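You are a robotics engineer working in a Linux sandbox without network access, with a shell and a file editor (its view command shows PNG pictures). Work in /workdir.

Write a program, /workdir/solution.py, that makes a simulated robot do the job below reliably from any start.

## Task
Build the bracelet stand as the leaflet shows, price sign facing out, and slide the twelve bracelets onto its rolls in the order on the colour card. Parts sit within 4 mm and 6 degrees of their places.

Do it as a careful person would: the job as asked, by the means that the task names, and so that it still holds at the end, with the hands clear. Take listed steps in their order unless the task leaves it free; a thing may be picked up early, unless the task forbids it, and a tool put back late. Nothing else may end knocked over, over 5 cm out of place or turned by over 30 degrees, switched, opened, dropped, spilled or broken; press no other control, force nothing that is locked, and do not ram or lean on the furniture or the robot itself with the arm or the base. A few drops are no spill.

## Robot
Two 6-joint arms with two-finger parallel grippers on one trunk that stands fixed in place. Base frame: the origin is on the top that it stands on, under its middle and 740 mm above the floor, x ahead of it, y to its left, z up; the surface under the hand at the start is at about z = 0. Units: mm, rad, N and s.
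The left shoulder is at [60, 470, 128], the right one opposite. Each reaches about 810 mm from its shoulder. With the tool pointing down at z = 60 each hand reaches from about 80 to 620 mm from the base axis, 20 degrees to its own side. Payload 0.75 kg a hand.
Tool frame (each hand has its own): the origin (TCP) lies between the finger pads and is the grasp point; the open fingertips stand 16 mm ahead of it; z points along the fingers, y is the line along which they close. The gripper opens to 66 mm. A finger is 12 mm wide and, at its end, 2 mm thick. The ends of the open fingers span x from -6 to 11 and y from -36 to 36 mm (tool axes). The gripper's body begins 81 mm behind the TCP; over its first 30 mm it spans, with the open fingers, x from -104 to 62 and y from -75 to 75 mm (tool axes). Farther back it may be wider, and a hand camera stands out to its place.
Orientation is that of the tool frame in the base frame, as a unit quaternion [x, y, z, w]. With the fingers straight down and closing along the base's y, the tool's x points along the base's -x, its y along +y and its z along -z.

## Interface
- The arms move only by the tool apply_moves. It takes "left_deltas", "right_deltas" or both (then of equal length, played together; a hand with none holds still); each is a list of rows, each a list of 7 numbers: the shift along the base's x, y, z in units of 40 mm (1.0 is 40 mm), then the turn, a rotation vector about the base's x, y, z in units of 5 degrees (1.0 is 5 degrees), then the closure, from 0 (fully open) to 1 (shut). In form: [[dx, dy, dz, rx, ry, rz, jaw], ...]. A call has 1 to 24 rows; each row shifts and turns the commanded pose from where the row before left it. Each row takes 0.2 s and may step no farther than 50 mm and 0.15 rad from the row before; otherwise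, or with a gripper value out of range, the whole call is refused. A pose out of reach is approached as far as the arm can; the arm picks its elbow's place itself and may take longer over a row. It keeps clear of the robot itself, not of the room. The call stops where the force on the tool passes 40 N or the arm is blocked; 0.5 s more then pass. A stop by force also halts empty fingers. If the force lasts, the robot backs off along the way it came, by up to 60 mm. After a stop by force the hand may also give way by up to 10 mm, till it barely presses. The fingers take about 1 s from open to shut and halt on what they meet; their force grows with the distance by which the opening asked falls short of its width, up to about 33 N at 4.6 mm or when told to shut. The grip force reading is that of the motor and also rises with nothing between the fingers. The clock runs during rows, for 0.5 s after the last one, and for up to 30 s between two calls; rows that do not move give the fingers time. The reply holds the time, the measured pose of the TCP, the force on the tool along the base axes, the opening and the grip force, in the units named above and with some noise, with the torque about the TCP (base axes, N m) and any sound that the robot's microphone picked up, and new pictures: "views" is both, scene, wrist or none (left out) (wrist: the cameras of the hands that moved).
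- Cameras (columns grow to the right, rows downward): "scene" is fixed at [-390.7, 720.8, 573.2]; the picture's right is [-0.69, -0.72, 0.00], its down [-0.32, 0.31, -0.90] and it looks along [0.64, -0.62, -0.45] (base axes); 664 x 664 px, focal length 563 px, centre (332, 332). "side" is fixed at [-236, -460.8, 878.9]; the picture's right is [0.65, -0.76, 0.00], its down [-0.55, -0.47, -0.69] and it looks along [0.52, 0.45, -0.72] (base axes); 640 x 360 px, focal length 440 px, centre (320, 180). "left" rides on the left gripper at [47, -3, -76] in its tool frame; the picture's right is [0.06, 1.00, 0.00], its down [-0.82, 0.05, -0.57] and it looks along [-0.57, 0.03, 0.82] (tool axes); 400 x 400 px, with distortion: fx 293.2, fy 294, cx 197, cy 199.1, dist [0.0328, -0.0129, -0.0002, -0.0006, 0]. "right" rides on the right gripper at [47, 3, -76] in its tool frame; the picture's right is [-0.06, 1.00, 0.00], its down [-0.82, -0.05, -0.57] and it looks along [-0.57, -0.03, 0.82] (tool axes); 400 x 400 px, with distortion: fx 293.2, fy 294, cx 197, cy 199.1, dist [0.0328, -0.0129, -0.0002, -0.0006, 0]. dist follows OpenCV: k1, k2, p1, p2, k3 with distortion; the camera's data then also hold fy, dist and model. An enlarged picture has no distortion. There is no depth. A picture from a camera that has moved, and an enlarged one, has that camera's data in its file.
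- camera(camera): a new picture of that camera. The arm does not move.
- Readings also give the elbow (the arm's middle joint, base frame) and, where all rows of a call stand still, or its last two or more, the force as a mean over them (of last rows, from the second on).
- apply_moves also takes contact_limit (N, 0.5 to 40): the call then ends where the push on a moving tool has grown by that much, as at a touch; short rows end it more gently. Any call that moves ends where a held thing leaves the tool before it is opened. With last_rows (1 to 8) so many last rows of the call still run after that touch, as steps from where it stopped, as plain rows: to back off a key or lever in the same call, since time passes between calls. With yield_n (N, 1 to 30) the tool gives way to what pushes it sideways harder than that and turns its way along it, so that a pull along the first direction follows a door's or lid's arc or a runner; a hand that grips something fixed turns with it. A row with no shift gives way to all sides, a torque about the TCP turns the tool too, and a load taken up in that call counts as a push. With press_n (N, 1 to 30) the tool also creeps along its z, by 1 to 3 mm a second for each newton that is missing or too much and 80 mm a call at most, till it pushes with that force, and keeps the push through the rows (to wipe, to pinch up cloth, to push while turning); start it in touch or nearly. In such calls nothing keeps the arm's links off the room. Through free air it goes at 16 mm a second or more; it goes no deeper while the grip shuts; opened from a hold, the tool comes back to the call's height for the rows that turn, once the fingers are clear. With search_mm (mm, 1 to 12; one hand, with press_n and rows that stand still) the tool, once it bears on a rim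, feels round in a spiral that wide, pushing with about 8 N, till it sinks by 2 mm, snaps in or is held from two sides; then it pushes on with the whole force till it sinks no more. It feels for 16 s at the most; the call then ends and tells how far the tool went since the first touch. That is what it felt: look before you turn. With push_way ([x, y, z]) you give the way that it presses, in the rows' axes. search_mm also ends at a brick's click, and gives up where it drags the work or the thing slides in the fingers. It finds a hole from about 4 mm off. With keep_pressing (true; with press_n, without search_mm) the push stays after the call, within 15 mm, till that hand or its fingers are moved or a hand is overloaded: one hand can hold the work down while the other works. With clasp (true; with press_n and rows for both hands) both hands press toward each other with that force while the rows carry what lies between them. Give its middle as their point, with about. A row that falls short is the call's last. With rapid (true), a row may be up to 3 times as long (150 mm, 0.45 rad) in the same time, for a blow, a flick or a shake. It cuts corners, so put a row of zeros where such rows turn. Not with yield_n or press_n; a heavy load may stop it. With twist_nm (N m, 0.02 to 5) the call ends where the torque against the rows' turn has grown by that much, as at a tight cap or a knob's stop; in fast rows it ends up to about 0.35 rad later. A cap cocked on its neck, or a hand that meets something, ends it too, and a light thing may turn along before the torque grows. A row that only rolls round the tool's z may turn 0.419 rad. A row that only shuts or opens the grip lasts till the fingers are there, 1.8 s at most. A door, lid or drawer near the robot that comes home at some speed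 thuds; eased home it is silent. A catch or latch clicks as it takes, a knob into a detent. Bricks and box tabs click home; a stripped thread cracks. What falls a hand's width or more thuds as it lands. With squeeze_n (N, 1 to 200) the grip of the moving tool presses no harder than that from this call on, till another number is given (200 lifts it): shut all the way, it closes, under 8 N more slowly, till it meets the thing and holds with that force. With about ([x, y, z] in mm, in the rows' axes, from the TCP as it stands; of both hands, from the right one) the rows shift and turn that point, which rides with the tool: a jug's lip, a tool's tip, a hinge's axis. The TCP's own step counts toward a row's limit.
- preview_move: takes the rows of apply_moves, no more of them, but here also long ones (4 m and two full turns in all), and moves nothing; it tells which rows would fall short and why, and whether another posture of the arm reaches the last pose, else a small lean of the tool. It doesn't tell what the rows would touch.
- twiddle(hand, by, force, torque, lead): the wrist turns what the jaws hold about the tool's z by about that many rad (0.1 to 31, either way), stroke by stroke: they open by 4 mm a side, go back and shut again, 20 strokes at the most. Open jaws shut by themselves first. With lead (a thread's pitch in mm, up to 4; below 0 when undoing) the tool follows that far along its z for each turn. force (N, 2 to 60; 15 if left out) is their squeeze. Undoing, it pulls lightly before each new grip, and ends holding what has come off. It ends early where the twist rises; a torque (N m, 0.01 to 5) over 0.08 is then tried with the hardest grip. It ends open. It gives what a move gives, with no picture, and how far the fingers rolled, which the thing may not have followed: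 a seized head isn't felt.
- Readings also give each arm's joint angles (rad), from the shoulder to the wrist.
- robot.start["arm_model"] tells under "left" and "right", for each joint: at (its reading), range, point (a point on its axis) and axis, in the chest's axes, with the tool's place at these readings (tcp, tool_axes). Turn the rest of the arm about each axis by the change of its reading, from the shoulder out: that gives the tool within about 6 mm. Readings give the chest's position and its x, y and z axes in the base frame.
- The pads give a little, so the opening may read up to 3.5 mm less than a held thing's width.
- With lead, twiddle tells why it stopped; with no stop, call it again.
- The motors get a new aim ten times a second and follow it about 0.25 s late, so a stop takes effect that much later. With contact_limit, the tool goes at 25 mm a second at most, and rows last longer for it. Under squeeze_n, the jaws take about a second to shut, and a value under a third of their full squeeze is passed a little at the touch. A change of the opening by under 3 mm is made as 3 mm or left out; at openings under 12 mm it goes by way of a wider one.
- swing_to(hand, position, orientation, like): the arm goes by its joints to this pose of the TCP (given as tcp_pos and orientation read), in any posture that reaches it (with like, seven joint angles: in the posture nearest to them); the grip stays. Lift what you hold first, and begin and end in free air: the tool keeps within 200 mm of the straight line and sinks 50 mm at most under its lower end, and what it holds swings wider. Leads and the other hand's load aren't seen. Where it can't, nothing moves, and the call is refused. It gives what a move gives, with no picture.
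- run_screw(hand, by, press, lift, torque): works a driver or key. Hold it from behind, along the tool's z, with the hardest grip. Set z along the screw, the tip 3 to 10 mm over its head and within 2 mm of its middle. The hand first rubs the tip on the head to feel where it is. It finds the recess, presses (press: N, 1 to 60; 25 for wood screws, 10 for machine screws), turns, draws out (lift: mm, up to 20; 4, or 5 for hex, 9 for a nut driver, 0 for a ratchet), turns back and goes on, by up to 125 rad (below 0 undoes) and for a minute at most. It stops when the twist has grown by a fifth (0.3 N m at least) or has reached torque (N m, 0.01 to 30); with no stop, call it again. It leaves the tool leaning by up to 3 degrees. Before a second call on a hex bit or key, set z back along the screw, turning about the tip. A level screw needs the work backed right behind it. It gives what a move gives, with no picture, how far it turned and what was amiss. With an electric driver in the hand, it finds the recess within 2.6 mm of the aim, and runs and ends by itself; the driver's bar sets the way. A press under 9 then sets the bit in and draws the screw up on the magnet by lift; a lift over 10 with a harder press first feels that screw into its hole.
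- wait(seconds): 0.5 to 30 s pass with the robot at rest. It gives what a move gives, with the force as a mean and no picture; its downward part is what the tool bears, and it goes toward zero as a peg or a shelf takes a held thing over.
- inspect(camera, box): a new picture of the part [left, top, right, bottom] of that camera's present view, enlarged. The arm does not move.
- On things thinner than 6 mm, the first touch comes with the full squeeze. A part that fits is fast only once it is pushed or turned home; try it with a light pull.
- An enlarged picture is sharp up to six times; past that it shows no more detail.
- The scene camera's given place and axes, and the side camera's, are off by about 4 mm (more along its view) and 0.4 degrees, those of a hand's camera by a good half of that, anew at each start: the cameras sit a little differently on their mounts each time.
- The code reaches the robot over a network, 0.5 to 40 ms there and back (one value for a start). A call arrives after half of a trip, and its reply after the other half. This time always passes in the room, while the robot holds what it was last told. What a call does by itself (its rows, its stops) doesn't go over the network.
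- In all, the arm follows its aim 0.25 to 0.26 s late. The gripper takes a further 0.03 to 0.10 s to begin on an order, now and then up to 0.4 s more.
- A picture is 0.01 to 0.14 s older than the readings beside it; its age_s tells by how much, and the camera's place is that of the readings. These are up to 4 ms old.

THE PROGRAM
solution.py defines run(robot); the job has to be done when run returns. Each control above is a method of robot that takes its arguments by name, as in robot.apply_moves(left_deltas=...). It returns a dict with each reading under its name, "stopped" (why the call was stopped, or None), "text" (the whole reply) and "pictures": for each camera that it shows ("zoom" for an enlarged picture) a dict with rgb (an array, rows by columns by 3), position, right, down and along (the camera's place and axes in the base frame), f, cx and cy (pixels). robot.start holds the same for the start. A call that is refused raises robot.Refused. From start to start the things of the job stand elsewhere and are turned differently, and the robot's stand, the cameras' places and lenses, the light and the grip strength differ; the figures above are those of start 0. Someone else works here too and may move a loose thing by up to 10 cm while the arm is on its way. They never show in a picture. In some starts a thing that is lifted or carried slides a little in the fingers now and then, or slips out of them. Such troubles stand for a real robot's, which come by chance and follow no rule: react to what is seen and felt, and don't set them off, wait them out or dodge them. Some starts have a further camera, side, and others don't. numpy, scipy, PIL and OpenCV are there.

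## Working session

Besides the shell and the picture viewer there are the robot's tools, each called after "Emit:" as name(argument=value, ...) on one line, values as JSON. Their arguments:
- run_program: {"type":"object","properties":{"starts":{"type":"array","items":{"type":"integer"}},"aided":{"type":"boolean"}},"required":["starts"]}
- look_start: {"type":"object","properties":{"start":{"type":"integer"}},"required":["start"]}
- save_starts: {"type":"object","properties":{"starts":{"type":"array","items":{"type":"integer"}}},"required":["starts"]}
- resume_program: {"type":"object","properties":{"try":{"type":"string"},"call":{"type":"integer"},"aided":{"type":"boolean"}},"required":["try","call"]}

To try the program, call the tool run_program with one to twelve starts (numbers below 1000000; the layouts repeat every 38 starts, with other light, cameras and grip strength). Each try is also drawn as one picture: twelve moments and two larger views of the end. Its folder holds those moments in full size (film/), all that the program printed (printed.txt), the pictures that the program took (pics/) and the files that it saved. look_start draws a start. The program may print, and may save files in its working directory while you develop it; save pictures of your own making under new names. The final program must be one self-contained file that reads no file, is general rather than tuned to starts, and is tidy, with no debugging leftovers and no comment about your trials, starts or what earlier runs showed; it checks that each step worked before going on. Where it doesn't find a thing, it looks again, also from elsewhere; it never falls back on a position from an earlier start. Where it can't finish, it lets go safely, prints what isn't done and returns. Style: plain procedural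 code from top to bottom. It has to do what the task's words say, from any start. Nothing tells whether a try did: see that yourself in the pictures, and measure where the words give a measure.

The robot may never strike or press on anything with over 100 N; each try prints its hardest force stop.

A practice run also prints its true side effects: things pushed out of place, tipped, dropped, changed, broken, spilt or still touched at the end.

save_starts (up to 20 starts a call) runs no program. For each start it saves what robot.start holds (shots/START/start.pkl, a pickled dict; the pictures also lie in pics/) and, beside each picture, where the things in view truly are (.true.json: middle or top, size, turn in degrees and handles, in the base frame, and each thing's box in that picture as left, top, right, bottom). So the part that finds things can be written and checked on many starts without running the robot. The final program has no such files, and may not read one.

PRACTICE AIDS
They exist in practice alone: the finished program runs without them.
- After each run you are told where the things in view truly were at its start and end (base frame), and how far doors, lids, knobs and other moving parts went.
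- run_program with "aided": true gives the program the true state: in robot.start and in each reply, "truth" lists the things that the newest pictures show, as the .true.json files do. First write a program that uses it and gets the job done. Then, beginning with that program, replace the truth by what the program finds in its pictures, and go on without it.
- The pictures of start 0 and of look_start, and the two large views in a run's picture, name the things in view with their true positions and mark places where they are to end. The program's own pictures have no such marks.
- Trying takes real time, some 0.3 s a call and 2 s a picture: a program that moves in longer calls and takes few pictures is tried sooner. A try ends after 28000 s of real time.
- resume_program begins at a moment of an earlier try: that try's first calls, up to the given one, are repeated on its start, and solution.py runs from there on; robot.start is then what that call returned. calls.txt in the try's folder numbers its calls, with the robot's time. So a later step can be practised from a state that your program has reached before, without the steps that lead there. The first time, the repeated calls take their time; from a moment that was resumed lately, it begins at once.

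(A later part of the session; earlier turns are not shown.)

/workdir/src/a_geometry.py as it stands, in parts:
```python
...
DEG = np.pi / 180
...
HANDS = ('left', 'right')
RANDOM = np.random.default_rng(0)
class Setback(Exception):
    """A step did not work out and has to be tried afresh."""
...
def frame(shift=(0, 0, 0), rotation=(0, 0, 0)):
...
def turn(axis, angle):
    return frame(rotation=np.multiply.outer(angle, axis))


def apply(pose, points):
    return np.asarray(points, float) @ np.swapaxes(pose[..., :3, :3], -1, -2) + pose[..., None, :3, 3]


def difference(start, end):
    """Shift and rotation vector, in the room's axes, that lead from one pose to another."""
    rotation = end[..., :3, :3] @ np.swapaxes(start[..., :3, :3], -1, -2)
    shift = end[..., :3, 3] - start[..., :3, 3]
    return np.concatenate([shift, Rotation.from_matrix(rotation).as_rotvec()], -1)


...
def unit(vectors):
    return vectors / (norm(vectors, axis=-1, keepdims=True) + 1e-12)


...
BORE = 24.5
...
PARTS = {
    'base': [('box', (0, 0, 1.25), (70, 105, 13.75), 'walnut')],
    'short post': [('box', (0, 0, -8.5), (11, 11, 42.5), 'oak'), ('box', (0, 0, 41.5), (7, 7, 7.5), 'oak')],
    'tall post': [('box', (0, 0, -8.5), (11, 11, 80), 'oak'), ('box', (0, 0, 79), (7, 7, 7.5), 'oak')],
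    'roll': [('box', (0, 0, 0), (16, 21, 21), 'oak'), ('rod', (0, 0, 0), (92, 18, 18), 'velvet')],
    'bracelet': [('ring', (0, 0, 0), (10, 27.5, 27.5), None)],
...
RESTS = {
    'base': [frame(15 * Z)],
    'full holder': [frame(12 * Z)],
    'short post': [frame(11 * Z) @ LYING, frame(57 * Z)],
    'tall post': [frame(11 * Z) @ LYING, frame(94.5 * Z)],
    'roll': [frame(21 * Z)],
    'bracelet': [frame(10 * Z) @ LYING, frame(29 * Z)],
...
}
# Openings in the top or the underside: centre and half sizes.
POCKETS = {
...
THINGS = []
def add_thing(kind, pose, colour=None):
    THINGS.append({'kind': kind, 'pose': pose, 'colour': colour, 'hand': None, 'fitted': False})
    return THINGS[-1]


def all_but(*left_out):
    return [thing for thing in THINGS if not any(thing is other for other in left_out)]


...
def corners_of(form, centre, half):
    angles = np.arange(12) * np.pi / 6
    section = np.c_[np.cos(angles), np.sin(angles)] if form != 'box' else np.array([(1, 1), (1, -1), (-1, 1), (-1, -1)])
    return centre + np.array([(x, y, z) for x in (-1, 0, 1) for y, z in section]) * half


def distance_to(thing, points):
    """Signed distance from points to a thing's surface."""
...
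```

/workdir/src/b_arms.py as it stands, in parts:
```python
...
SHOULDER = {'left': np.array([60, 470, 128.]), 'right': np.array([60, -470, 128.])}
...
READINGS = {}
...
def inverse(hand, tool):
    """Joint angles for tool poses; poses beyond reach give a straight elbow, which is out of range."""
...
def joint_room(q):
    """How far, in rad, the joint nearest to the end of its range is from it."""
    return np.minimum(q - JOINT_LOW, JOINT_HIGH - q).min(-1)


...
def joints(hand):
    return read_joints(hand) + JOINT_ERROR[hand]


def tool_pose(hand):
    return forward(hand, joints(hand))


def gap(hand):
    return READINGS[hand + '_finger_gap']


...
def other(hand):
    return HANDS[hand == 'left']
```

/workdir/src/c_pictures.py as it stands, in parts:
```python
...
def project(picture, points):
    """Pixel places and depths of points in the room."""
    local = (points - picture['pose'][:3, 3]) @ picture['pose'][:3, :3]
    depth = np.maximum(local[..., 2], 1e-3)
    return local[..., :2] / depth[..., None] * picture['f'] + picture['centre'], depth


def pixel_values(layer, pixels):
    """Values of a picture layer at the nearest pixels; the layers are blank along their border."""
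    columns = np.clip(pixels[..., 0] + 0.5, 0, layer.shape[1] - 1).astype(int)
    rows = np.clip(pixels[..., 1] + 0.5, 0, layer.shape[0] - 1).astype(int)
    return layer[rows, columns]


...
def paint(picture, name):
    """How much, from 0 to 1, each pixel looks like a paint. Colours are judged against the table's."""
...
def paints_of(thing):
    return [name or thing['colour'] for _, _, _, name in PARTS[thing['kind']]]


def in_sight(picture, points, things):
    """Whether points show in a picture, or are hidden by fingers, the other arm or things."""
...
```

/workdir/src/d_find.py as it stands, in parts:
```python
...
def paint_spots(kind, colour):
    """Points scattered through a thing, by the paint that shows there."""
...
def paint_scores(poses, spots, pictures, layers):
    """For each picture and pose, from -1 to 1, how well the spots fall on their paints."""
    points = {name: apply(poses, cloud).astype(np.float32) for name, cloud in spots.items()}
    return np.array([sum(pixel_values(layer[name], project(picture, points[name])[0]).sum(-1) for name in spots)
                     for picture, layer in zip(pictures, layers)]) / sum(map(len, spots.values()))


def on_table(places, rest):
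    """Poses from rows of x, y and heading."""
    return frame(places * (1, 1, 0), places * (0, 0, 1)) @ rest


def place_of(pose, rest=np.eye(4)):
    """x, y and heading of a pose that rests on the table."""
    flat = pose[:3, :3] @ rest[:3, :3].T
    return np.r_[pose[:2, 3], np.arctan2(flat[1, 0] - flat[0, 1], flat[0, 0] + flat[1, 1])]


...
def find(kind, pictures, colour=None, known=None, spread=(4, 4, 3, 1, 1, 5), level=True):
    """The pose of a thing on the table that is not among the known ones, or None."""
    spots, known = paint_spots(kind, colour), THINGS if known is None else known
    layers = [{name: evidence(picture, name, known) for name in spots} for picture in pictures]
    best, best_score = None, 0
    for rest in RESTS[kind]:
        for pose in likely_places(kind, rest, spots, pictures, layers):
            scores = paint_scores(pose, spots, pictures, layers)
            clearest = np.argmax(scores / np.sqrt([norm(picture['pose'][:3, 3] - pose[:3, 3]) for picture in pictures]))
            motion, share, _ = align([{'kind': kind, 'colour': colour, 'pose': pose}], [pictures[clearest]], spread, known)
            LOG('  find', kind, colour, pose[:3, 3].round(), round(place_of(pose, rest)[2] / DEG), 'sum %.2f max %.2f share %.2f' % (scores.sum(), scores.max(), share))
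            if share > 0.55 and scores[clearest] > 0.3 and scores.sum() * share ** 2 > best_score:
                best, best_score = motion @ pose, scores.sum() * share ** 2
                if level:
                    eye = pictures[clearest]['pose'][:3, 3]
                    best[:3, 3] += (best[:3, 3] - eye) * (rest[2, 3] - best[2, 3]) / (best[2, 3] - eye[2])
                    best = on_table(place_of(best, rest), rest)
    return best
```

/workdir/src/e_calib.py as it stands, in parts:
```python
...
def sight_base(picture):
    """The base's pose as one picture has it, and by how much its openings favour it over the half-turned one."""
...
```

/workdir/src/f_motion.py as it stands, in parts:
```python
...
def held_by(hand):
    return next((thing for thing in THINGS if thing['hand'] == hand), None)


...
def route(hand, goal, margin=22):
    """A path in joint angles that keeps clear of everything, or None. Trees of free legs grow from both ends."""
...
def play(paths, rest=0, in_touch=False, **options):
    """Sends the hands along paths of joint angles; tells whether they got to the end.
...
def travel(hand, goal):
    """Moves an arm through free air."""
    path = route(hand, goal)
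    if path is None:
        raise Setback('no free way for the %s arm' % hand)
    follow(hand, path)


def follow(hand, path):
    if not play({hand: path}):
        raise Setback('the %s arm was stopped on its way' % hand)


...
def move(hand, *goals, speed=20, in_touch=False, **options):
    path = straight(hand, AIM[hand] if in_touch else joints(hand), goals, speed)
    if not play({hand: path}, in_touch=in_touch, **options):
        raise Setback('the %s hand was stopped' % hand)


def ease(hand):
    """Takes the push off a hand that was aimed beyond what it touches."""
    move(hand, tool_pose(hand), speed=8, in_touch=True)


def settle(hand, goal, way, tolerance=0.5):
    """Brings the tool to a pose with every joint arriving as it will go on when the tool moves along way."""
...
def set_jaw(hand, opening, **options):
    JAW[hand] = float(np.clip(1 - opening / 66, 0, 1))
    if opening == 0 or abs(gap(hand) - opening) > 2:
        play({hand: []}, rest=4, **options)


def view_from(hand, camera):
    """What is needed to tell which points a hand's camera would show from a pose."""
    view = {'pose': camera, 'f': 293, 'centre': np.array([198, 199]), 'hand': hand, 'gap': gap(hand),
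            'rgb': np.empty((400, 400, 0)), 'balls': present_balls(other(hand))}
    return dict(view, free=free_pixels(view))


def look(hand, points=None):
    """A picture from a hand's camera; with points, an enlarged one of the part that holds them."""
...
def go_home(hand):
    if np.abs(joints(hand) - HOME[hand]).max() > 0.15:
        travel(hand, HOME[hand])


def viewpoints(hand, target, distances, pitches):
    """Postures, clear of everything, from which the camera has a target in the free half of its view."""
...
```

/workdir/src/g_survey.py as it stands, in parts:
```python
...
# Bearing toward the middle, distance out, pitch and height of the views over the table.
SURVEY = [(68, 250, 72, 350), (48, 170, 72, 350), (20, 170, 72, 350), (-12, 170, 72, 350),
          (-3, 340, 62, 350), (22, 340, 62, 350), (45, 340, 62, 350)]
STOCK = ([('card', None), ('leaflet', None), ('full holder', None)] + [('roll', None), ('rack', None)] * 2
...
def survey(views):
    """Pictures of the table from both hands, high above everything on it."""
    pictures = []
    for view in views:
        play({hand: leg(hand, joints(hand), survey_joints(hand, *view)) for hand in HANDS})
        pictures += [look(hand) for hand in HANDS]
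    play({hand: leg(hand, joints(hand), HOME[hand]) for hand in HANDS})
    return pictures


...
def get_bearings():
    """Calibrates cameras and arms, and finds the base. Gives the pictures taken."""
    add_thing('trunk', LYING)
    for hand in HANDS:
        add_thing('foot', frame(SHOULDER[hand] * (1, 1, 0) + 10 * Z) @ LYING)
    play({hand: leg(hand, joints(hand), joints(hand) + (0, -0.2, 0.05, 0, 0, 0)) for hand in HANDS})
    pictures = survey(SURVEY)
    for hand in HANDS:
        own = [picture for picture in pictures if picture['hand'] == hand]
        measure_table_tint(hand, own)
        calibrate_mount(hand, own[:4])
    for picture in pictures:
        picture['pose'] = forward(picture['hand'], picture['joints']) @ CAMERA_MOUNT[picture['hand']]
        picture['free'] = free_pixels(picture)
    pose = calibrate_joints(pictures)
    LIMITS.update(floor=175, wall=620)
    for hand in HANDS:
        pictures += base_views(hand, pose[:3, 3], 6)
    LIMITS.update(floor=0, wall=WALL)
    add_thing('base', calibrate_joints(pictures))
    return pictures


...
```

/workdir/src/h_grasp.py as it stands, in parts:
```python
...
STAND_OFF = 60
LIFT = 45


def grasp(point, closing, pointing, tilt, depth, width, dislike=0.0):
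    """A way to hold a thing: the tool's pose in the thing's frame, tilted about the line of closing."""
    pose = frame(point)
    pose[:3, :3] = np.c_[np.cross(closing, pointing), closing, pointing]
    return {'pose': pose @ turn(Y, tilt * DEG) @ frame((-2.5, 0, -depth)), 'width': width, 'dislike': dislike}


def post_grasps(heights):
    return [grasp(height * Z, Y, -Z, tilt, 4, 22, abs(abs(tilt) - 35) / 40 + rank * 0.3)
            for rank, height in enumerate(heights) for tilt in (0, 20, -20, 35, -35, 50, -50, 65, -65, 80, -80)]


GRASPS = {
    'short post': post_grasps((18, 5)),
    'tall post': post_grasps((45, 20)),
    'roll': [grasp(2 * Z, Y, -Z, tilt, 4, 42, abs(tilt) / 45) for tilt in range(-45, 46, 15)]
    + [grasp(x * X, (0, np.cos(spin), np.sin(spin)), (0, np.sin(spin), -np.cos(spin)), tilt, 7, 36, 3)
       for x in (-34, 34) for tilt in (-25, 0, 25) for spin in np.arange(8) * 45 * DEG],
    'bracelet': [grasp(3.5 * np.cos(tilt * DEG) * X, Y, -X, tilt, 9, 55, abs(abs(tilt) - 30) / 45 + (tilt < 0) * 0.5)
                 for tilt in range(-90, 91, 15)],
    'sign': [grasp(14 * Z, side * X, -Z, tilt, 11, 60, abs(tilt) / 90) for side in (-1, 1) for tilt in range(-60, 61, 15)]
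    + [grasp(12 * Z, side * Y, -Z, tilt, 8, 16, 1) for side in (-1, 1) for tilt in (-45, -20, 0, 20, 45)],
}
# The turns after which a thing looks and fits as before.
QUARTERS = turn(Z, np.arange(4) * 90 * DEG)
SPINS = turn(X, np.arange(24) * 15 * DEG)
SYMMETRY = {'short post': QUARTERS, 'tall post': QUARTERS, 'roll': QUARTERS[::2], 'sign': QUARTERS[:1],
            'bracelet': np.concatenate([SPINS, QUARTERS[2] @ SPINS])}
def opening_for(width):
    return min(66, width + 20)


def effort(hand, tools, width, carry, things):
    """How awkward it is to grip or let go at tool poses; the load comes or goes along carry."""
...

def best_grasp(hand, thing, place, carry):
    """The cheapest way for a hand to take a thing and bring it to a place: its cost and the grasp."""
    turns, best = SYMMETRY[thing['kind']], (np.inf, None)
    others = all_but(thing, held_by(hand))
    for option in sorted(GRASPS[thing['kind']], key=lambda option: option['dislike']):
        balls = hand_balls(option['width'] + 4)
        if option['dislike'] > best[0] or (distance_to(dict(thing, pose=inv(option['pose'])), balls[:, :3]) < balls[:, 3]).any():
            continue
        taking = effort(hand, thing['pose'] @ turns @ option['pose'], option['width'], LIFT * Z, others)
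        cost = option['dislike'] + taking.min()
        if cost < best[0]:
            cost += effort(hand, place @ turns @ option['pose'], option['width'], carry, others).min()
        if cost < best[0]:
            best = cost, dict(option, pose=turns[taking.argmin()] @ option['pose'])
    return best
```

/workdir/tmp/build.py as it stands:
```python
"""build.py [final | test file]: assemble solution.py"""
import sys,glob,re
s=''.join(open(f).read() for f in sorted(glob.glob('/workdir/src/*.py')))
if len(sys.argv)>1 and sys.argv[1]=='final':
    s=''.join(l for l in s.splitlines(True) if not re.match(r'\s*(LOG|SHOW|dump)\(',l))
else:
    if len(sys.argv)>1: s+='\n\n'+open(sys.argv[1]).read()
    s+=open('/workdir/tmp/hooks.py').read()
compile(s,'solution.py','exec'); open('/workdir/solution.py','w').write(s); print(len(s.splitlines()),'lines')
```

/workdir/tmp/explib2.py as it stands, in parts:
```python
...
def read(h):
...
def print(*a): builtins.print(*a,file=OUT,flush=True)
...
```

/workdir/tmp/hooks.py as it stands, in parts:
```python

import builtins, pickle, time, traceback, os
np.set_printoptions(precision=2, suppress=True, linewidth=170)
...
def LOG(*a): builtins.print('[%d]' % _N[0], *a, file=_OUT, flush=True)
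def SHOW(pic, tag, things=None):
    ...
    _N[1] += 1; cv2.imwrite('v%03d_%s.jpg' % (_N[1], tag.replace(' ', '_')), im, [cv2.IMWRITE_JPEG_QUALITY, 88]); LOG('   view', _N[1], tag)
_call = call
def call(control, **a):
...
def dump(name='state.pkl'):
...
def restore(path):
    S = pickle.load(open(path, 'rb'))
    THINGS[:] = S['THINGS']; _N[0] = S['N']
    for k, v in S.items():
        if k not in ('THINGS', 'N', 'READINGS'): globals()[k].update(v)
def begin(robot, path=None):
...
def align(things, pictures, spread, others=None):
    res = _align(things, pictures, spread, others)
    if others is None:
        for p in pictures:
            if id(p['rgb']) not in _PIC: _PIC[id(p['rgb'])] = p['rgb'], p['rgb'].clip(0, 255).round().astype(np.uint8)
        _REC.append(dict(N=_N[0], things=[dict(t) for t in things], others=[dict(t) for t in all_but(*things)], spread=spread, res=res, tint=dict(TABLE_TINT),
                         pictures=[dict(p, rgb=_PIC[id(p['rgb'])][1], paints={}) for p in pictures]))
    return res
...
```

```bash
cd /workdir; python3 - <<'E'
s=open('src/h_grasp.py').read()
a=s.index('def post_grasps'); b=s.index('# The turns after')
s=s[:a]+'''def post_grasps(heights):
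    return [grasp(height * Z, Y, -Z, tilt, 4, 22, abs(abs(tilt) - 35) / 40 + rank * 0.3)
            for rank, height in enumerate(heights) for tilt in (0, 20, -20, 35, -35, 50, -50, 65, -65, 80, -80)]


GRASPS = {
    'short post': post_grasps((5, 18)),
    'tall post': post_grasps((5, 30, 55)),
    'roll': [grasp(2 * Z, Y, -Z, tilt, 4, 42, abs(tilt) / 45) for tilt in range(-45, 46, 15)]
    + [grasp(x * X, (0, np.cos(spin), np.sin(spin)), (0, np.sin(spin), -np.cos(spin)), tilt, 7, 36, 3)
       for x in (-34, 34) for tilt in (-25, 0, 25) for spin in np.arange(8) * 45 * DEG],
    'bracelet': [grasp(3.5 * np.cos(tilt * DEG) * X, Y, -X, tilt, 9, 55, abs(abs(tilt) - 25) / 45 + (tilt > 0) * 0.7)
                 for tilt in range(-90, 91, 15)]
    + [grasp(4 * X + 26 * Y, Y, -X, tilt, 10, 3, 4) for tilt in (-40, -20, 0, 20, 40)],
    'sign': [grasp(14 * Z, side * X, -Z, tilt, 11, 60, abs(tilt) / 90) for side in (-1, 1) for tilt in range(-60, 61, 15)]
    + [grasp(12 * Z, side * Y, -Z, tilt, 8, 16, 1) for side in (-1, 1) for tilt in (-45, -20, 0, 20, 45)],
}
'''+s[b:]
s=s.replace("def best_grasp(hand, thing, place, carry):","def best_grasp(hand, thing, lift, place, carry):")
s=s.replace("option['width'], LIFT * Z, others)","option['width'], lift, others)")
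s=s.replace("LIFT = 45\n","LIFT = 45 * Z\n")
s=s.rstrip()+"\n"
open('src/h_grasp.py','w').write(s)
s=open('src/a_geometry.py').read()
s=s.replace("'roll': [frame(21 * Z)],","'roll': [frame(21 * Z)],")
open('src/a_geometry.py','w').write(s)
s=open('src/d_find.py').read()
s=s.replace('''            scores = paint_scores(pose, spots, pictures, layers)
''','''            if any((twin['kind'], twin['colour']) == (kind, colour) and norm((twin['pose'] - pose)[:3, 3]) < 25 for twin in known):
                continue
            scores = paint_scores(pose, spots, pictures, layers)
''')
open('src/d_find.py','w').write(s)
E
cat > src/i_watch.py <<'E'


# ---------------------------------------------------------------- keeping track of things

ON_TABLE = (10, 10, 1, 0.5, 0.5, 5)
# What tells a thing's sides apart: the turns that leave its outline as it is, points on its mark and beside
# it, the way they face, and how much brighter the mark is.
MARKS = {'sign': (np.array([np.eye(4), *turn(np.eye(3), np.pi)]), [(x, -8, 12) for x in range(-20, 21, 4)],
                  [(x, -8, -10) for x in range(-20, 21, 4)], -Y, 1),
         'roll': (turn(X, np.arange(4) * 90 * DEG), [(x, y, -21) for x in (-4, 0, 4) for y in (-4, 0, 4)],
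                  [(x, y, -21) for x in (-4, 0, 4) for y in (-14, 14)], -Z, -1)}


def the(kind):
    return next(thing for thing in THINGS if thing['kind'] == kind)


def name_of(thing):
    return ' '.join(filter(None, (thing['colour'], thing['kind'])))


def points_in(thing):
    spots = paint_spots(thing['kind'], thing['colour'])
    return apply(thing['pose'], np.vstack([cloud for name, cloud in spots.items() if name != 'bare']))


def set_pose(thing, pose):
    if thing['kind'] == 'base':
        for part in THINGS:
            part['pose'] = pose @ inv(thing['pose']) @ part['pose'] if part['fitted'] else part['pose']
    thing['pose'] = pose
    if thing['hand']:
        thing['grip'] = inv(tool_pose(thing['hand'])) @ pose


def refit(thing, pictures, spread, guesses=None):
    """Corrects a thing's pose if the pictures show its edges and its paint near it, or near one of the guesses."""
    best, others = (0.6, None), all_but(thing)
    for guess in [thing['pose']] if guesses is None else guesses:
        motion, share, doubt = align([dict(thing, pose=guess)], pictures, spread, others)
        points, values = points_in(dict(thing, pose=motion @ guess)), [0]
        for picture in pictures:
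            own = np.max([paint(picture, name) for name in paints_of(thing)], 0)
            values += list(pixel_values(own, project(picture, points)[0])[in_sight(picture, points, others)])
        LOG('   refit', name_of(thing), difference(guess, motion @ guess) / np.repeat([1, DEG], 3), 'share %.2f paint %.2f doubt %.2f' % (share, np.mean(values), doubt))
        if share > best[0] and (np.mean(values) > 0.45 or thing['kind'] == 'holder'):
            best = share, motion @ guess
    if best[1] is not None:
        set_pose(thing, best[1])
    return best[1] is not None


def steady(picture, things):
    """The picture with its camera's pose corrected so that it shows the things where they are known to be."""
    for reach in (5, 12):
        motion, share, doubt = align(things, [picture], (reach, reach, reach, 1.5, 1.5, reach / 3), all_but(*things))
        LOG('   camera', difference(things[0]['pose'], motion @ things[0]['pose']) / np.repeat([1, DEG], 3), 'share %.2f doubt %.2f' % (share, doubt))
        if share > 0.65:
            return dict(picture, pose=inv(motion) @ picture['pose'])
    SHOW(picture, 'unsteady')
    the('base')['lost'] = True
    raise Setback('the stand is not where it was')


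def orient(thing, pictures):
    """Turns a thing's pose so that its mark is on the side that shows it. Tells whether no other side could have it."""
    turns, mark, beside, facing, brighter = MARKS[thing['kind']]
    votes = np.zeros(len(turns))
    for k, pose in enumerate(thing['pose'] @ turns):
        for picture in pictures:
            points = [apply(pose, cloud) for cloud in (mark, beside)]
            seen = [in_sight(picture, cloud, all_but(thing)) for cloud in points]
            if unit(picture['pose'][:3, 3] - pose[:3, 3]) @ pose[:3, :3] @ facing > 0.25 and min(map(np.mean, seen)) > 0.4:
                light = [np.median(pixel_values(picture['rgb'][..., 1], project(picture, cloud[shown])[0])) + 5
                         for cloud, shown in zip(points, seen)]
                votes[k] += np.clip(brighter * np.log(light[0] / light[1]) - 0.35, -0.35, 0.35)
    LOG('   orient', votes)
    set_pose(thing, thing['pose'] @ turns[votes.argmax()])
    return votes.max() > 0 or (votes < 0).sum() > 1


def view_things(hand, groups, distances, pitches, unlike=()):
    """Takes a hand's camera to where it sees most of each group of points; a group comes with the thing it lies in."""
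    target = np.mean([points.mean(0) for points, _ in groups], 0)
    q, cameras = viewpoints(hand, target, distances, pitches)
    cost = 0.06 * norm((q - joints(hand)) * (2, 2, 2, 1, 1, 0.7), axis=1) + norm(cameras[:, :3, 3] - target, axis=1) / 1500
    for picture in unlike:
        cost += 1.5 * (unit(cameras[:, :3, 3] - target) @ unit(picture['pose'][:3, 3] - target) - 0.3).clip(0)
    view, ranked = view_from(hand, np.eye(4)), []
    for k in np.argsort(cost)[:150]:
        if len(ranked) < 4 or cost[k] < sorted(ranked)[3][0]:
            seen = [in_sight(dict(view, pose=cameras[k]), points, all_but(thing)).mean() for points, thing in groups]
            ranked.append((cost[k] + 1.5 * (1 - min(seen)) + 0.5 * (1 - np.mean(seen)), k))
    for _, k in sorted(ranked)[:4]:
        path = route(hand, q[k])
        if path is not None:
            return follow(hand, path)
    raise Setback('the %s hand finds no place to look from' % hand)


def free_hand(point):
    """The empty hand that is nearer to a point; the other one makes room."""
    hand = min(HANDS, key=lambda hand: norm(SHOULDER[hand] - point) + 1000 * (held_by(hand) is not None))
    go_home(other(hand))
    return hand


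def search(thing, guesses=()):
    """Finds a thing that has moved: at the guessed poses, around where it was, or anywhere on the table."""
    print('Looking for the', name_of(thing))
    around, pictures = thing['pose'][:3, 3] * (1, 1, 0) + RANDOM.normal(0, 45, (40, 3)) * (1, 1, 0) + 35 * Z, []
    hand = free_hand(around.mean(0))
    for attempt in range(5):
        if attempt < 3:
            view_things(hand, [(around, thing)], (300, 360), (50, 65, 80), pictures)
            pictures.append(look(hand))
        else:
            pictures += survey(SURVEYS[attempt - 3])
        SHOW(pictures[-1], 'search')
        if len(guesses) and attempt < 2 and refit(thing, pictures[-1:], (5, 5, 5, 2, 2, 4), guesses):
            break
        if thing['kind'] == 'base':
            poses = [picture['pose'] @ picture['base'][0] for picture in pictures[-14:] if sight_base(picture)[1] > 0.05]
            pose = on_table(place_of(poses[0]), RESTS['base'][0]) if poses else None
        else:
            pose = find(thing['kind'], pictures, thing['colour'], all_but(thing))
        if pose is not None:
            set_pose(thing, pose)
            break
    else:
        raise Setback('the %s is nowhere to be seen' % name_of(thing))
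    thing['lost'] = False


def locate(thing, hand):
    """Looks afresh at a loose thing and at what lies around it."""
    go_home(other(hand))
    pictures = []
    for _ in range(3):
        view_things(hand, [(points_in(thing), thing)], (230, 290), (40, 55) if pictures else (55, 70, 82), pictures)
        picture = look(hand)
        pictures.append(picture)
        for near in all_but(thing) if len(pictures) == 1 else ():
            if near['kind'] in LOOSE and not near['fitted'] and distance_to(near, thing['pose'][None, :3, 3]) < 120:
                if in_sight(picture, points_in(near), all_but(near)).mean() > 0.6 and not refit(near, [picture], ON_TABLE):
                    pose = find(near['kind'], [picture], near['colour'], all_but(near))
                    near['pose'] = near['pose'] if pose is None else pose
        if not refit(thing, [picture], ON_TABLE):
            SHOW(picture, 'missed')
            thing['lost'] = True
            raise Setback('the %s is not where it was' % name_of(thing))
        SHOW(picture, 'locate')
        if thing['kind'] not in MARKS or orient(thing, [picture]):
            return


def measure(hand, things):
    """Measures things on or over the base from two sides. Tells whether the pictures show them all."""
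    base, pictures = the('base'), []
    groups = [(points_in(thing), thing) for thing in things]
    groups.append((apply(base['pose'], RANDOM.uniform(-1, 1, (30, 3)) * (70, 105, 0) + 16 * Z), None))
    for _ in range(2):
        view_things(hand, groups, (220, 280, 360), (28, 38, 50), pictures)
        pictures.append(steady(look(hand, np.vstack([points for points, _ in groups])), [base]))
    go_home(hand)
    shown = [refit(thing, pictures, (6, 6, 6, 5, 5, 4) if thing['hand'] else (2, 2, 3, 1.5, 1.5, 3)) for thing in things]
    if things[-1]['kind'] in MARKS and shown[-1]:
        orient(things[-1], pictures)
    SHOW(pictures[0], 'measure')
    SHOW(pictures[1], 'measure')
    return all(shown)
E
cat > src/j_handle.py <<'E'


# ---------------------------------------------------------------- taking and letting go

SQUEEZE = {'bracelet': 14}
# Where a hand that is in among things has to go, in a straight line, before it can travel.
WAY_OUT = {}


def tool_for(thing, pose):
    """The pose of the tool at which the thing that it holds has a given pose."""
    return pose @ inv(thing['grip'])


def take(hand, thing, option, lift):
    """Looks at a thing from close by, grips it and lifts it."""
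    go_home(other(hand))
    set_jaw(hand, opening_for(option['width']))
    travel(hand, inverse(hand, thing['pose'] @ option['pose'] @ frame(-STAND_OFF * Z)))
    picture, known = look(hand), thing['pose']
    shown = refit(thing, [picture], (4, 4, 3, 1, 1, 3))
    SHOW(picture, 'take')
    seen, thing['pose'] = thing['pose'], known
    if not shown:
        raise Setback('the %s is not where it was' % name_of(thing))
    goal = seen @ option['pose']
    WAY_OUT[hand] = goal @ frame(-STAND_OFF * Z)
    move(hand, goal @ frame(-STAND_OFF / 2 * Z))
    move(hand, goal @ frame(-5 * Z), speed=10)
    if norm(difference(tool_pose(hand), goal)[:3]) > 11:
        raise Setback('the fingers met something beside the %s' % name_of(thing))
    move(hand, goal, speed=5)
    LOG('   at grasp', difference(tool_pose(hand), goal)[:3], 'dislike', option['dislike'])
    set_jaw(hand, 0, squeeze_n=SQUEEZE.get(thing['kind'], 200))
    LOG('   gripped', gap(hand), READINGS[hand + '_gripper_force'])
    if not max(option['width'] - 6, 0.5) < gap(hand) < option['width'] + 2.5:
        set_jaw(hand, opening_for(option['width']))
        raise Setback('the fingers did not close on the %s as they should' % name_of(thing))
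    thing.update(hand=hand, fitted=False, width=gap(hand), grip=inv(tool_pose(hand)) @ seen)
    WAY_OUT[hand] = frame(lift) @ tool_pose(hand)
    leave(hand)


def leave(hand):
    if hand in WAY_OUT:
        move(hand, WAY_OUT.pop(hand), speed=12)


def let_go(thing):
    hand, thing['hand'] = thing['hand'], None
    set_jaw(hand, opening_for(thing['width']))
    WAY_OUT[hand] = tool_pose(hand) @ frame(-STAND_OFF * Z)
    leave(hand)


def recover():
    """Gets the hands out from among the things, and notes what they have lost."""
    for hand in HANDS:
        for action in (lambda: play({hand: []}, rest=4), lambda: leave(hand)):
            thing = held_by(hand)
            try:
                action()
            except Setback:
                pass
            if thing and gap(hand) < max(thing['width'] - 8, 0.5):
                print('The', name_of(thing), 'has slipped out.')
                thing.update(hand=None, lost=True)


def best_plan(things, lift, place, carry):
    """Cost, hand, thing and grasp for bringing one of the things to a place; each hand prefers its own side."""
    plans = []
    for hand in HANDS:
        for thing in things:
            cost, option = best_grasp(hand, thing, lift, place, carry)
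            plans.append((min(cost, 99) + norm(thing['pose'][:3, 3] - SHOULDER[hand]) / 100, hand, thing, option))
    return min(plans, key=lambda plan: plan[0])


def free_spots(thing):
    """Poses on the table, clear of all else, where a thing could be put down; the nearer ones first."""
    places = RANDOM.uniform((130, -330, -np.pi), (520, 330, np.pi), (1500, 3))
    rests = PUT_DOWN[thing['kind']]
    poses = on_table(places, rests[RANDOM.integers(len(rests), size=len(places))])
    points = apply(poses, np.vstack([corners_of(*part[:3]) for part in PARTS[thing['kind']]]))
    room = np.min([distance_to(near, points * (1, 1, 0) + 10 * Z).min(1) for near in all_but(thing)], 0)
    order = np.argsort(np.abs(places[:, 1]) + 0.3 * norm(places[:, :2] - thing['pose'][:2, 3], axis=1) - 4 * room.clip(max=45))
    return poses[order][room[order] > 18]


def put_down(thing, spot):
    """Lowers a held thing until the table bears it."""
    hand = thing['hand']
    spot = easiest(thing, spot, LIFT)
    WAY_OUT.pop(hand, None)
    travel(hand, inverse(hand, tool_for(thing, frame(LIFT) @ spot)))
    WAY_OUT[hand] = tool_pose(hand)
    for height in (20, 10, *range(7, -12, -2)):
        move(hand, tool_for(thing, frame(height * Z) @ spot), speed=8)
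        if height < 10 and thing['pose'][2, 3] - spot[2, 3] - height > 2.5:
            break
    let_go(thing)
    thing['pose'] = spot


def easiest(thing, place, carry):
    """Of the poses in which a held thing fills a place, the one that suits the arm best."""
    ways = place @ SYMMETRY[thing['kind']]
    costs = effort(thing['hand'], tool_for(thing, ways), thing['width'], carry, all_but(thing))
    return ways[costs.argmin()] if costs.min() < np.inf else None


def shift(thing, lift, place, carry):
    """Puts a thing down where a hand can take it as it must be held for its place."""
    print('Moving the', name_of(thing), 'to a handier spot.')
    home, hand = thing['pose'], thing['hand']
    for spot in free_spots(thing)[:120]:
        plan = None if hand else best_plan([thing], lift, spot, LIFT)
        if easiest(thing, spot, LIFT) is not None if hand else plan[3]:
            thing['pose'] = spot
            usable = best_plan([thing], LIFT, place, carry)[3]
            thing['pose'] = home
            if usable:
                if not hand:
                    take(plan[1], thing, plan[3], lift)
                if easiest(thing, spot, LIFT) is not None:
                    return put_down(thing, spot)
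                raise Setback('the %s lies badly in the hand' % name_of(thing))
    raise Setback('the %s is out of reach' % name_of(thing))
E
cat > src/k_build.py <<'E'


# ---------------------------------------------------------------- fitting the parts

DEPTH = 20
TENON = 17
PEGS = {'short post': np.array([11, 11, 51]), 'tall post': np.array([11, 11, 88.5]), 'sign': np.array([30, 8, 22.5])}
SOCKETS = {'short post': -35, 'tall post': 65, 'sign': -85}
CORNERS = np.array([(1, 1), (1, -1), (-1, 1), (-1, -1)])
# Along a roll: the bracelets' places from left to right, and where one is held before it goes on.
STATIONS = (-72, -50, -28, 28, 50, 72)
ENTRY = 122
HANG = BORE - 18


def place_for(job):
    """Where a job's part belongs, and the way from there out into the open."""
    base = the('base')['pose']
    if job['kind'] in PEGS:
        return base @ frame((0, SOCKETS[job['kind']], 15 - DEPTH + PEGS[job['kind']][2])), LIFT
    seat = job['seat']
    if job['kind'] == 'roll':
        top = apply(seat['pose'], [(PEGS[seat['kind']][2] - TENON + 21) * Z])[0]
        return frame(top - base[:3, 3]) @ base, LIFT
    outward = np.sign(job['station']) * unit(base[:3, 0] @ seat['pose'][:3, 0] * seat['pose'][:3, 0])
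    return frame(abs(job['station']) * outward) @ seat['pose'], (ENTRY - abs(job['station'])) * outward


def misplacement(thing, job):
    """By how many mm and degrees a thing is off its place."""
    place, _ = place_for(job)
    if thing['kind'] == 'bracelet':
        offset = apply(inv(place), [thing['pose'][:3, 3] + HANG * Z])[0]
        return max(abs(offset[0]), norm(offset[1:]) - 3), np.arccos(min(1, abs(thing['pose'][:3, 0] @ place[:3, 0]))) / DEG
    steps = difference(place @ SYMMETRY[thing['kind']], thing['pose'])
    return norm(steps[0, :3]), norm(steps[:, 3:], axis=1).min() / DEG


def lower(thing, goal, slack, speed=3):
    """Moves a held thing to a pose, and checks that nothing holds it up."""
    move(thing['hand'], tool_for(thing, goal), speed=speed)
    LOG('   lower', difference(goal, thing['pose']) / np.repeat([1, DEG], 3), READINGS[thing['hand'] + '_ft_force'])
    if thing['pose'][2, 3] - goal[2, 3] > slack:
        ease(thing['hand'])
        raise Setback('the %s does not go in' % name_of(thing))


def cocked(place, half, corner, share, inward, height):
    """The pose of a peg that leans, by a share, so that one corner of its foot leads; that corner is
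    a height above its place and moved inward from it."""
    lean = np.arctan(1.75 / half[:2]) * corner * share
    tip = np.r_[corner, -1] * half
    return place @ frame(tip + np.r_[-inward * corner, height], (-lean[1], lean[0], 0)) @ frame(-tip)


def set_peg(thing, job):
    """Dips one corner of a post or the sign into its socket, slides it into the socket's corner and rights it."""
    hand, half, place = thing['hand'], PEGS[thing['kind']], easiest(thing, *place_for(job))
    leaning = tool_for(thing, np.array([cocked(place, half, corner, 1, 0, DEPTH) for corner in CORNERS]))
    corner = CORNERS[(effort(hand, leaning, thing['width'], 25 * Z, all_but(thing)).clip(max=99) - joint_room(inverse(hand, leaning))).argmin()]
    travel(hand, inverse(hand, tool_for(thing, cocked(place, half, corner, 1, 2.5, DEPTH + 22))))
    for _ in range(3):
        before = thing['pose']
        if not measure(other(hand), [thing]):
            raise Setback('the %s does not show in the hand' % name_of(thing))
        if norm(difference(before, thing['pose'])[3:]) > 60 * DEG:
            raise Setback('the %s is the wrong way round' % name_of(thing))
        change = difference(before, thing['pose'])
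        move(hand, tool_for(thing, cocked(place, half, corner, 1, 2.5, DEPTH + 11)), speed=6)
        if norm(change[3:]) < 8 * DEG:
            break
    WAY_OUT[hand] = frame(15 * Z) @ tool_pose(hand)
    settle(hand, tool_for(thing, cocked(place, half, corner, 1, 2.5, DEPTH + 3)), -Z, 1.5)
    lower(thing, cocked(place, half, corner, 1, 2.5, DEPTH - 2.5), 9, 2.5)
    lower(thing, cocked(place, half, corner, 1, -1.5, DEPTH - 3), 9, 2)
    move(hand, tool_for(thing, cocked(place, half, corner, 0.3, -0.8, DEPTH - 6)), speed=3, in_touch=True)
    WAY_OUT[hand] = tool_for(thing, frame(LIFT) @ place)
    for height, slack in ((DEPTH - 9, 6.5), (6, 7), (1, 6)):
        lower(thing, frame(height * Z) @ place, slack)
    let_go(thing)
    thing['pose'] = place
    return measure(hand, [thing])


def set_roll(roll, job):
    """Lowers a roll onto the tenon of its post."""
    hand, post = roll['hand'], job['seat']
    travel(hand, inverse(hand, tool_for(roll, frame((TENON + 22) * Z) @ easiest(roll, *place_for(job)))))
    for _ in range(3):
        before = roll['pose']
        if not measure(other(hand), [post, roll]):
            raise Setback('the roll and its post do not show')
        place = easiest(roll, *place_for(job))
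        if place is None or norm(difference(place, roll['pose'])[3:]) > 60 * DEG:
            raise Setback('the roll is the wrong way round')
        change = difference(before, roll['pose'])
        move(hand, tool_for(roll, frame((TENON + 11) * Z) @ place), speed=6)
        if norm(change[3:]) < 8 * DEG:
            break
    WAY_OUT[hand] = tool_for(roll, frame(LIFT) @ place)
    settle(hand, tool_for(roll, frame((TENON + 3) * Z) @ place), -Z, 1.0)
    for height, slack in ((TENON - 3, 9), (TENON - 7, 5), (5, 6), (0.5, 5)):
        lower(roll, frame(height * Z) @ place, slack)
    let_go(roll)
    roll['pose'] = place
    return measure(hand, [post, roll])


def sight_bracelet(hand, ring, roll):
    """Measures a bracelet against its roll with the camera of the hand that brings it."""
    around = [thing for thing in THINGS if thing['fitted'] and norm((thing['pose'] - roll['pose'])[:2, 3]) < 85]
    picture = steady(look(hand), sorted(around, key=lambda thing: thing is not roll))
    shown = refit(ring, [picture], (5, 5, 5, 5, 5, 5) if ring['hand'] else (2, 2, 2, 3, 3, 3))
    SHOW(picture, 'bracelet')
    return shown


def thread(ring, job):
    """Slides a bracelet along its roll without touching it, and hangs it at its place."""
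    hand, roll = ring['hand'], job['seat']
    place, carry = place_for(job)
    place, outward = easiest(ring, place, carry), unit(carry)
    travel(hand, inverse(hand, tool_for(ring, frame(carry) @ place)))
    for _ in range(4):
        if not sight_bracelet(hand, ring, roll):
            raise Setback('the %s does not show in the hand' % name_of(ring))
        miss = difference(ring['pose'], frame(carry) @ place)
        move(hand, tool_for(ring, frame(carry - 10 * outward) @ place), speed=8)
        if norm(miss[3:]) < 10 * DEG:
            break
    WAY_OUT[hand] = tool_for(ring, frame(carry) @ place)
    move(hand, tool_for(ring, frame(12 * outward) @ place), speed=8)
    LOG('   threaded', difference(frame(12 * outward) @ place, ring['pose'])[:3])
    if not sight_bracelet(hand, ring, roll) or (ring['pose'] - place)[:3, 3] @ outward > 22:
        raise Setback('the %s does not go onto the roll' % name_of(ring))
    move(hand, tool_for(ring, frame(4 * outward - 2 * Z) @ place), speed=4)
    for _ in range(5):
        move(hand, tool_for(ring, frame(-(HANG - 1.5) * Z) @ place), speed=3)
        LOG('   hung', apply(inv(place), [ring['pose'][:3, 3]])[0])
        if abs((ring['pose'] - place)[:3, 3] @ outward) < 0.8:
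            break
    let_go(ring)
    ring['pose'] = frame(-HANG * Z) @ place
    return sight_bracelet(hand, ring, roll)


def landings(thing, job):
    """Where on the stand a part may have come to rest."""
    place, carry = place_for(job)
    if distance_to(thing, place[None, :3, 3]) > norm(carry) + 40:
        return []
    if thing['kind'] == 'bracelet':
        return [frame(unit(carry) * step - HANG * Z) @ place for step in np.arange(0, 92 - abs(job['station']), 8)]
    return [place]


def fetch(job):
    """Takes the job's part, or the handier of two alike, so that it can be brought to its place."""
    place, carry = place_for(job)
    parts = [thing for thing in THINGS if (thing['kind'], thing['colour']) == (job['kind'], job['colour']) and not thing['fitted']]
    _, hand, thing, _ = best_plan([job['part']] if 'part' in job else parts, LIFT, place, carry)
    job['part'] = thing
    on_stand = misplacement(thing, job)[0] < norm(carry) - 20
    if not on_stand:
        locate(thing, hand)
    lift = carry + HANG * Z if on_stand else LIFT
    _, hand, _, option = best_plan([thing], lift, place, carry)
    if option is None:
        return shift(thing, lift, place, carry)
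    take(hand, thing, option, lift)


def do(job):
    """Works at one step until the pictures show its part in its place. Gives that part."""
    fit = {'roll': set_roll, 'bracelet': thread}.get(job['kind'], set_peg)
    setbacks = 0
    for attempt in range(14):
        try:
            if the('base')['lost']:
                search(the('base'))
            thing = job.get('part')
            if thing and thing['lost']:
                search(thing, landings(thing, job))
            if thing and not thing['hand']:
                off, turned = misplacement(thing, job)
                LOG('   off by %.1f mm %.1f deg' % (off, turned))
                if off < 2.5 + 0.3 * setbacks and turned < TURN_ALLOWED[thing['kind']] + 0.3 * setbacks:
                    thing['fitted'] = True
                    return thing
            if not (thing and thing['hand']):
                fetch(job)
            elif easiest(thing, *place_for(job)) is None or job.get('tries') == 3:
                job['tries'] = 0
                shift(thing, LIFT, *place_for(job))
            else:
                job['tries'] = job.get('tries', 0) + 1
                thing['lost'] = not fit(thing, job)
        except Setback as setback:
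            print('Trying again:', setback)
            LOG('SETBACK', setback)
            setbacks += 1
            recover()
    raise Setback('the %s could not be fitted' % name_of(job))
E
python3 - <<'E'
s=open('/workdir/src/k_build.py').read()
s=s.replace("HANG = BORE - 18\n","HANG = BORE - 18\nTURN_ALLOWED = {'short post': 5, 'tall post': 5, 'sign': 5, 'roll': 2.5, 'bracelet': 4.5}\n")
open('/workdir/src/k_build.py','w').write(s)
s=open('/workdir/src/a_geometry.py').read()
s=s.replace("'hand': None, 'fitted': False}","'hand': None, 'fitted': False, 'lost': False}")
s=s.replace("# Openings in the top","PUT_DOWN = {kind: np.array(RESTS[kind]) for kind in ('short post', 'tall post', 'sign')}\nPUT_DOWN.update(bracelet=RESTS['bracelet'][0][None], roll=RESTS['roll'][0] @ turn(X, np.arange(4) * 90 * DEG))\nLOOSE = (*PUT_DOWN, 'holder', 'rack')\n# Openings in the top")
open('/workdir/src/a_geometry.py','w').write(s)
s=open('/workdir/src/d_find.py').read()
s=s.replace("    for rest in RESTS[kind]:","    for rest in RESTS.get(kind, []):")
open('/workdir/src/d_find.py','w').write(s)
s=open('/workdir/src/g_survey.py').read()
s=s.replace('''SURVEY = [(68, 250, 72, 350), (48, 170, 72, 350), (20, 170, 72, 350), (-12, 170, 72, 350),
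          (-3, 340, 62, 350), (22, 340, 62, 350), (45, 340, 62, 350)]''','''SURVEYS = ([(68, 250, 72, 350), (48, 170, 72, 350), (20, 170, 72, 350), (-12, 170, 72, 350),
            (-3, 340, 62, 350), (22, 340, 62, 350), (45, 340, 62, 350)],
           [(58, 330, 76, 340), (85, 230, 72, 350), (35, 140, 78, 330), (0, 140, 78, 330), (-40, 170, 72, 350),
            (8, 410, 70, 350), (34, 410, 70, 350)])''').replace("survey(SURVEY)","survey(SURVEYS[0])")
s=s.replace('''    pictures = []
    for view in views:''','''    pictures = []
    for hand in HANDS if len(THINGS) > 3 else ():
        go_home(hand)
        set_jaw(hand, 66)
    for view in views:''')
open('/workdir/src/g_survey.py','w').write(s)
s=open('/workdir/tmp/hooks.py').read()
s=s.replace("    if others is None:\n","    if sys._getframe(1).f_code.co_name in ('refit', 'steady'):\n").replace("for t in all_but(*things)]","for t in others]").replace("import builtins,","import sys, builtins,")
s=s.replace("    THINGS[:] = S['THINGS']; _N[0] = S['N']","    THINGS[:] = S['THINGS']; _N[0] = S['N']\n    for t in THINGS: t.setdefault('lost', False)")
s=s.replace("_call = call","def print(*a): LOG('PRINT', *a)\n_call = call")
open('/workdir/tmp/hooks.py','w').write(s)
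E
cat > tmp/e6.py <<'E'
def run(robot):
    begin(robot, '/workdir/runs/009_start13/s1.pkl')
    order = 'teal orange yellow red green purple red purple green yellow teal orange'.split()
    for level, kind in enumerate(('short post', 'tall post')):
        LOG('==', kind); post = do({'kind': kind, 'colour': None}); dump('s%d.pkl' % _N[0])
        LOG('== roll'); roll = do({'kind': 'roll', 'colour': None, 'seat': post}); dump('s%d.pkl' % _N[0])
        for k in (2, 3, 1, 4, 0, 5):
            LOG('== ring', order[6 * level + k], STATIONS[k]); do({'kind': 'bracelet', 'colour': order[6 * level + k], 'seat': roll, 'station': STATIONS[k]}); dump('s%d.pkl' % _N[0])
            if k == 3: return
E
python3 tmp/build.py tmp/e6.py
```

```text
1620 lines
```

Emit:
resume_program(try="009_start13", call=81, aided=true)

```text
start 13: the program ran to its end; ended at 386 s after 132 calls; force stops 0; side effects: none; picture: runs/017_start13/film.png
truly, at the start (base frame, mm): weighted stand base middle [395.0, 100.0, 15.0], turned -90.0 degrees; short oak post middle [490.0, 318.0, 57.0], turned -90.0 degrees; velvet roll middle [395.0, -150.0, 21.0], turned -90.0 degrees; studded bracelet middle [305.0, 530.0, 10.0], turned -124.0 degrees; studded bracelet middle [531.0, 469.0, 10.0], turned 72.0 degrees; studded bracelet middle [398.0, 253.0, 10.0], turned 109.0 degrees; studded bracelet middle [470.0, -13.0, 10.0], turned 94.0 degrees; studded bracelet middle [366.0, -321.0, 10.0], turned 137.0 degrees; studded bracelet middle [326.0, -25.0, 10.0], turned -150.0 degrees; tall oak post middle [490.0, 382.0, 95.0], turned -90.0 degrees; velvet roll middle [469.0, -202.0, 21.0], turned -80.0 degrees; studded bracelet middle [574.0, 276.0, 10.0], turned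 102.0 degrees; studded bracelet middle [395.0, 344.0, 10.0], turned 59.0 degrees; studded bracelet middle [163.0, 216.0, 10.0], turned -73.0 degrees; studded bracelet middle [190.0, -288.0, 10.0], turned 56.0 degrees; studded bracelet middle [182.0, -88.0, 10.0], turned 179.0 degrees
truly, at the end (base frame, mm): weighted stand base middle [395.0, 100.0, 15.0], turned -90.0 degrees; short oak post middle [360.0, 100.0, 61.0], turned -180.0 degrees; velvet roll middle [395.0, -150.0, 21.0], turned -90.0 degrees; studded bracelet middle [305.0, 530.0, 10.0], turned -124.0 degrees; studded bracelet middle [531.0, 469.0, 10.0], turned 72.0 degrees; studded bracelet middle [360.0, 129.0, 109.0], turned 92.0 degrees; studded bracelet middle [360.0, 73.0, 109.0], turned -90.0 degrees; studded bracelet middle [366.0, -321.0, 10.0], turned 137.0 degrees; studded bracelet middle [326.0, -25.0, 10.0], turned -150.0 degrees; tall oak post middle [489.0, 382.0, 95.0], turned -91.0 degrees; velvet roll middle [360.0, 100.0, 116.0], turned -90.0 degrees; studded bracelet middle [574.0, 276.0, 10.0], turned 102.0 degrees; studded bracelet middle [395.0, 344.0, 10.0], turned 59.0 degrees; studded bracelet middle [163.0, 216.0, 10.0], turned -73.0 degrees; studded bracelet middle [190.0, -288.0, 10.0], turned 56.0 degrees; studded bracelet middle [182.0, -88.0, 10.0], turned 179.0 degrees
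```

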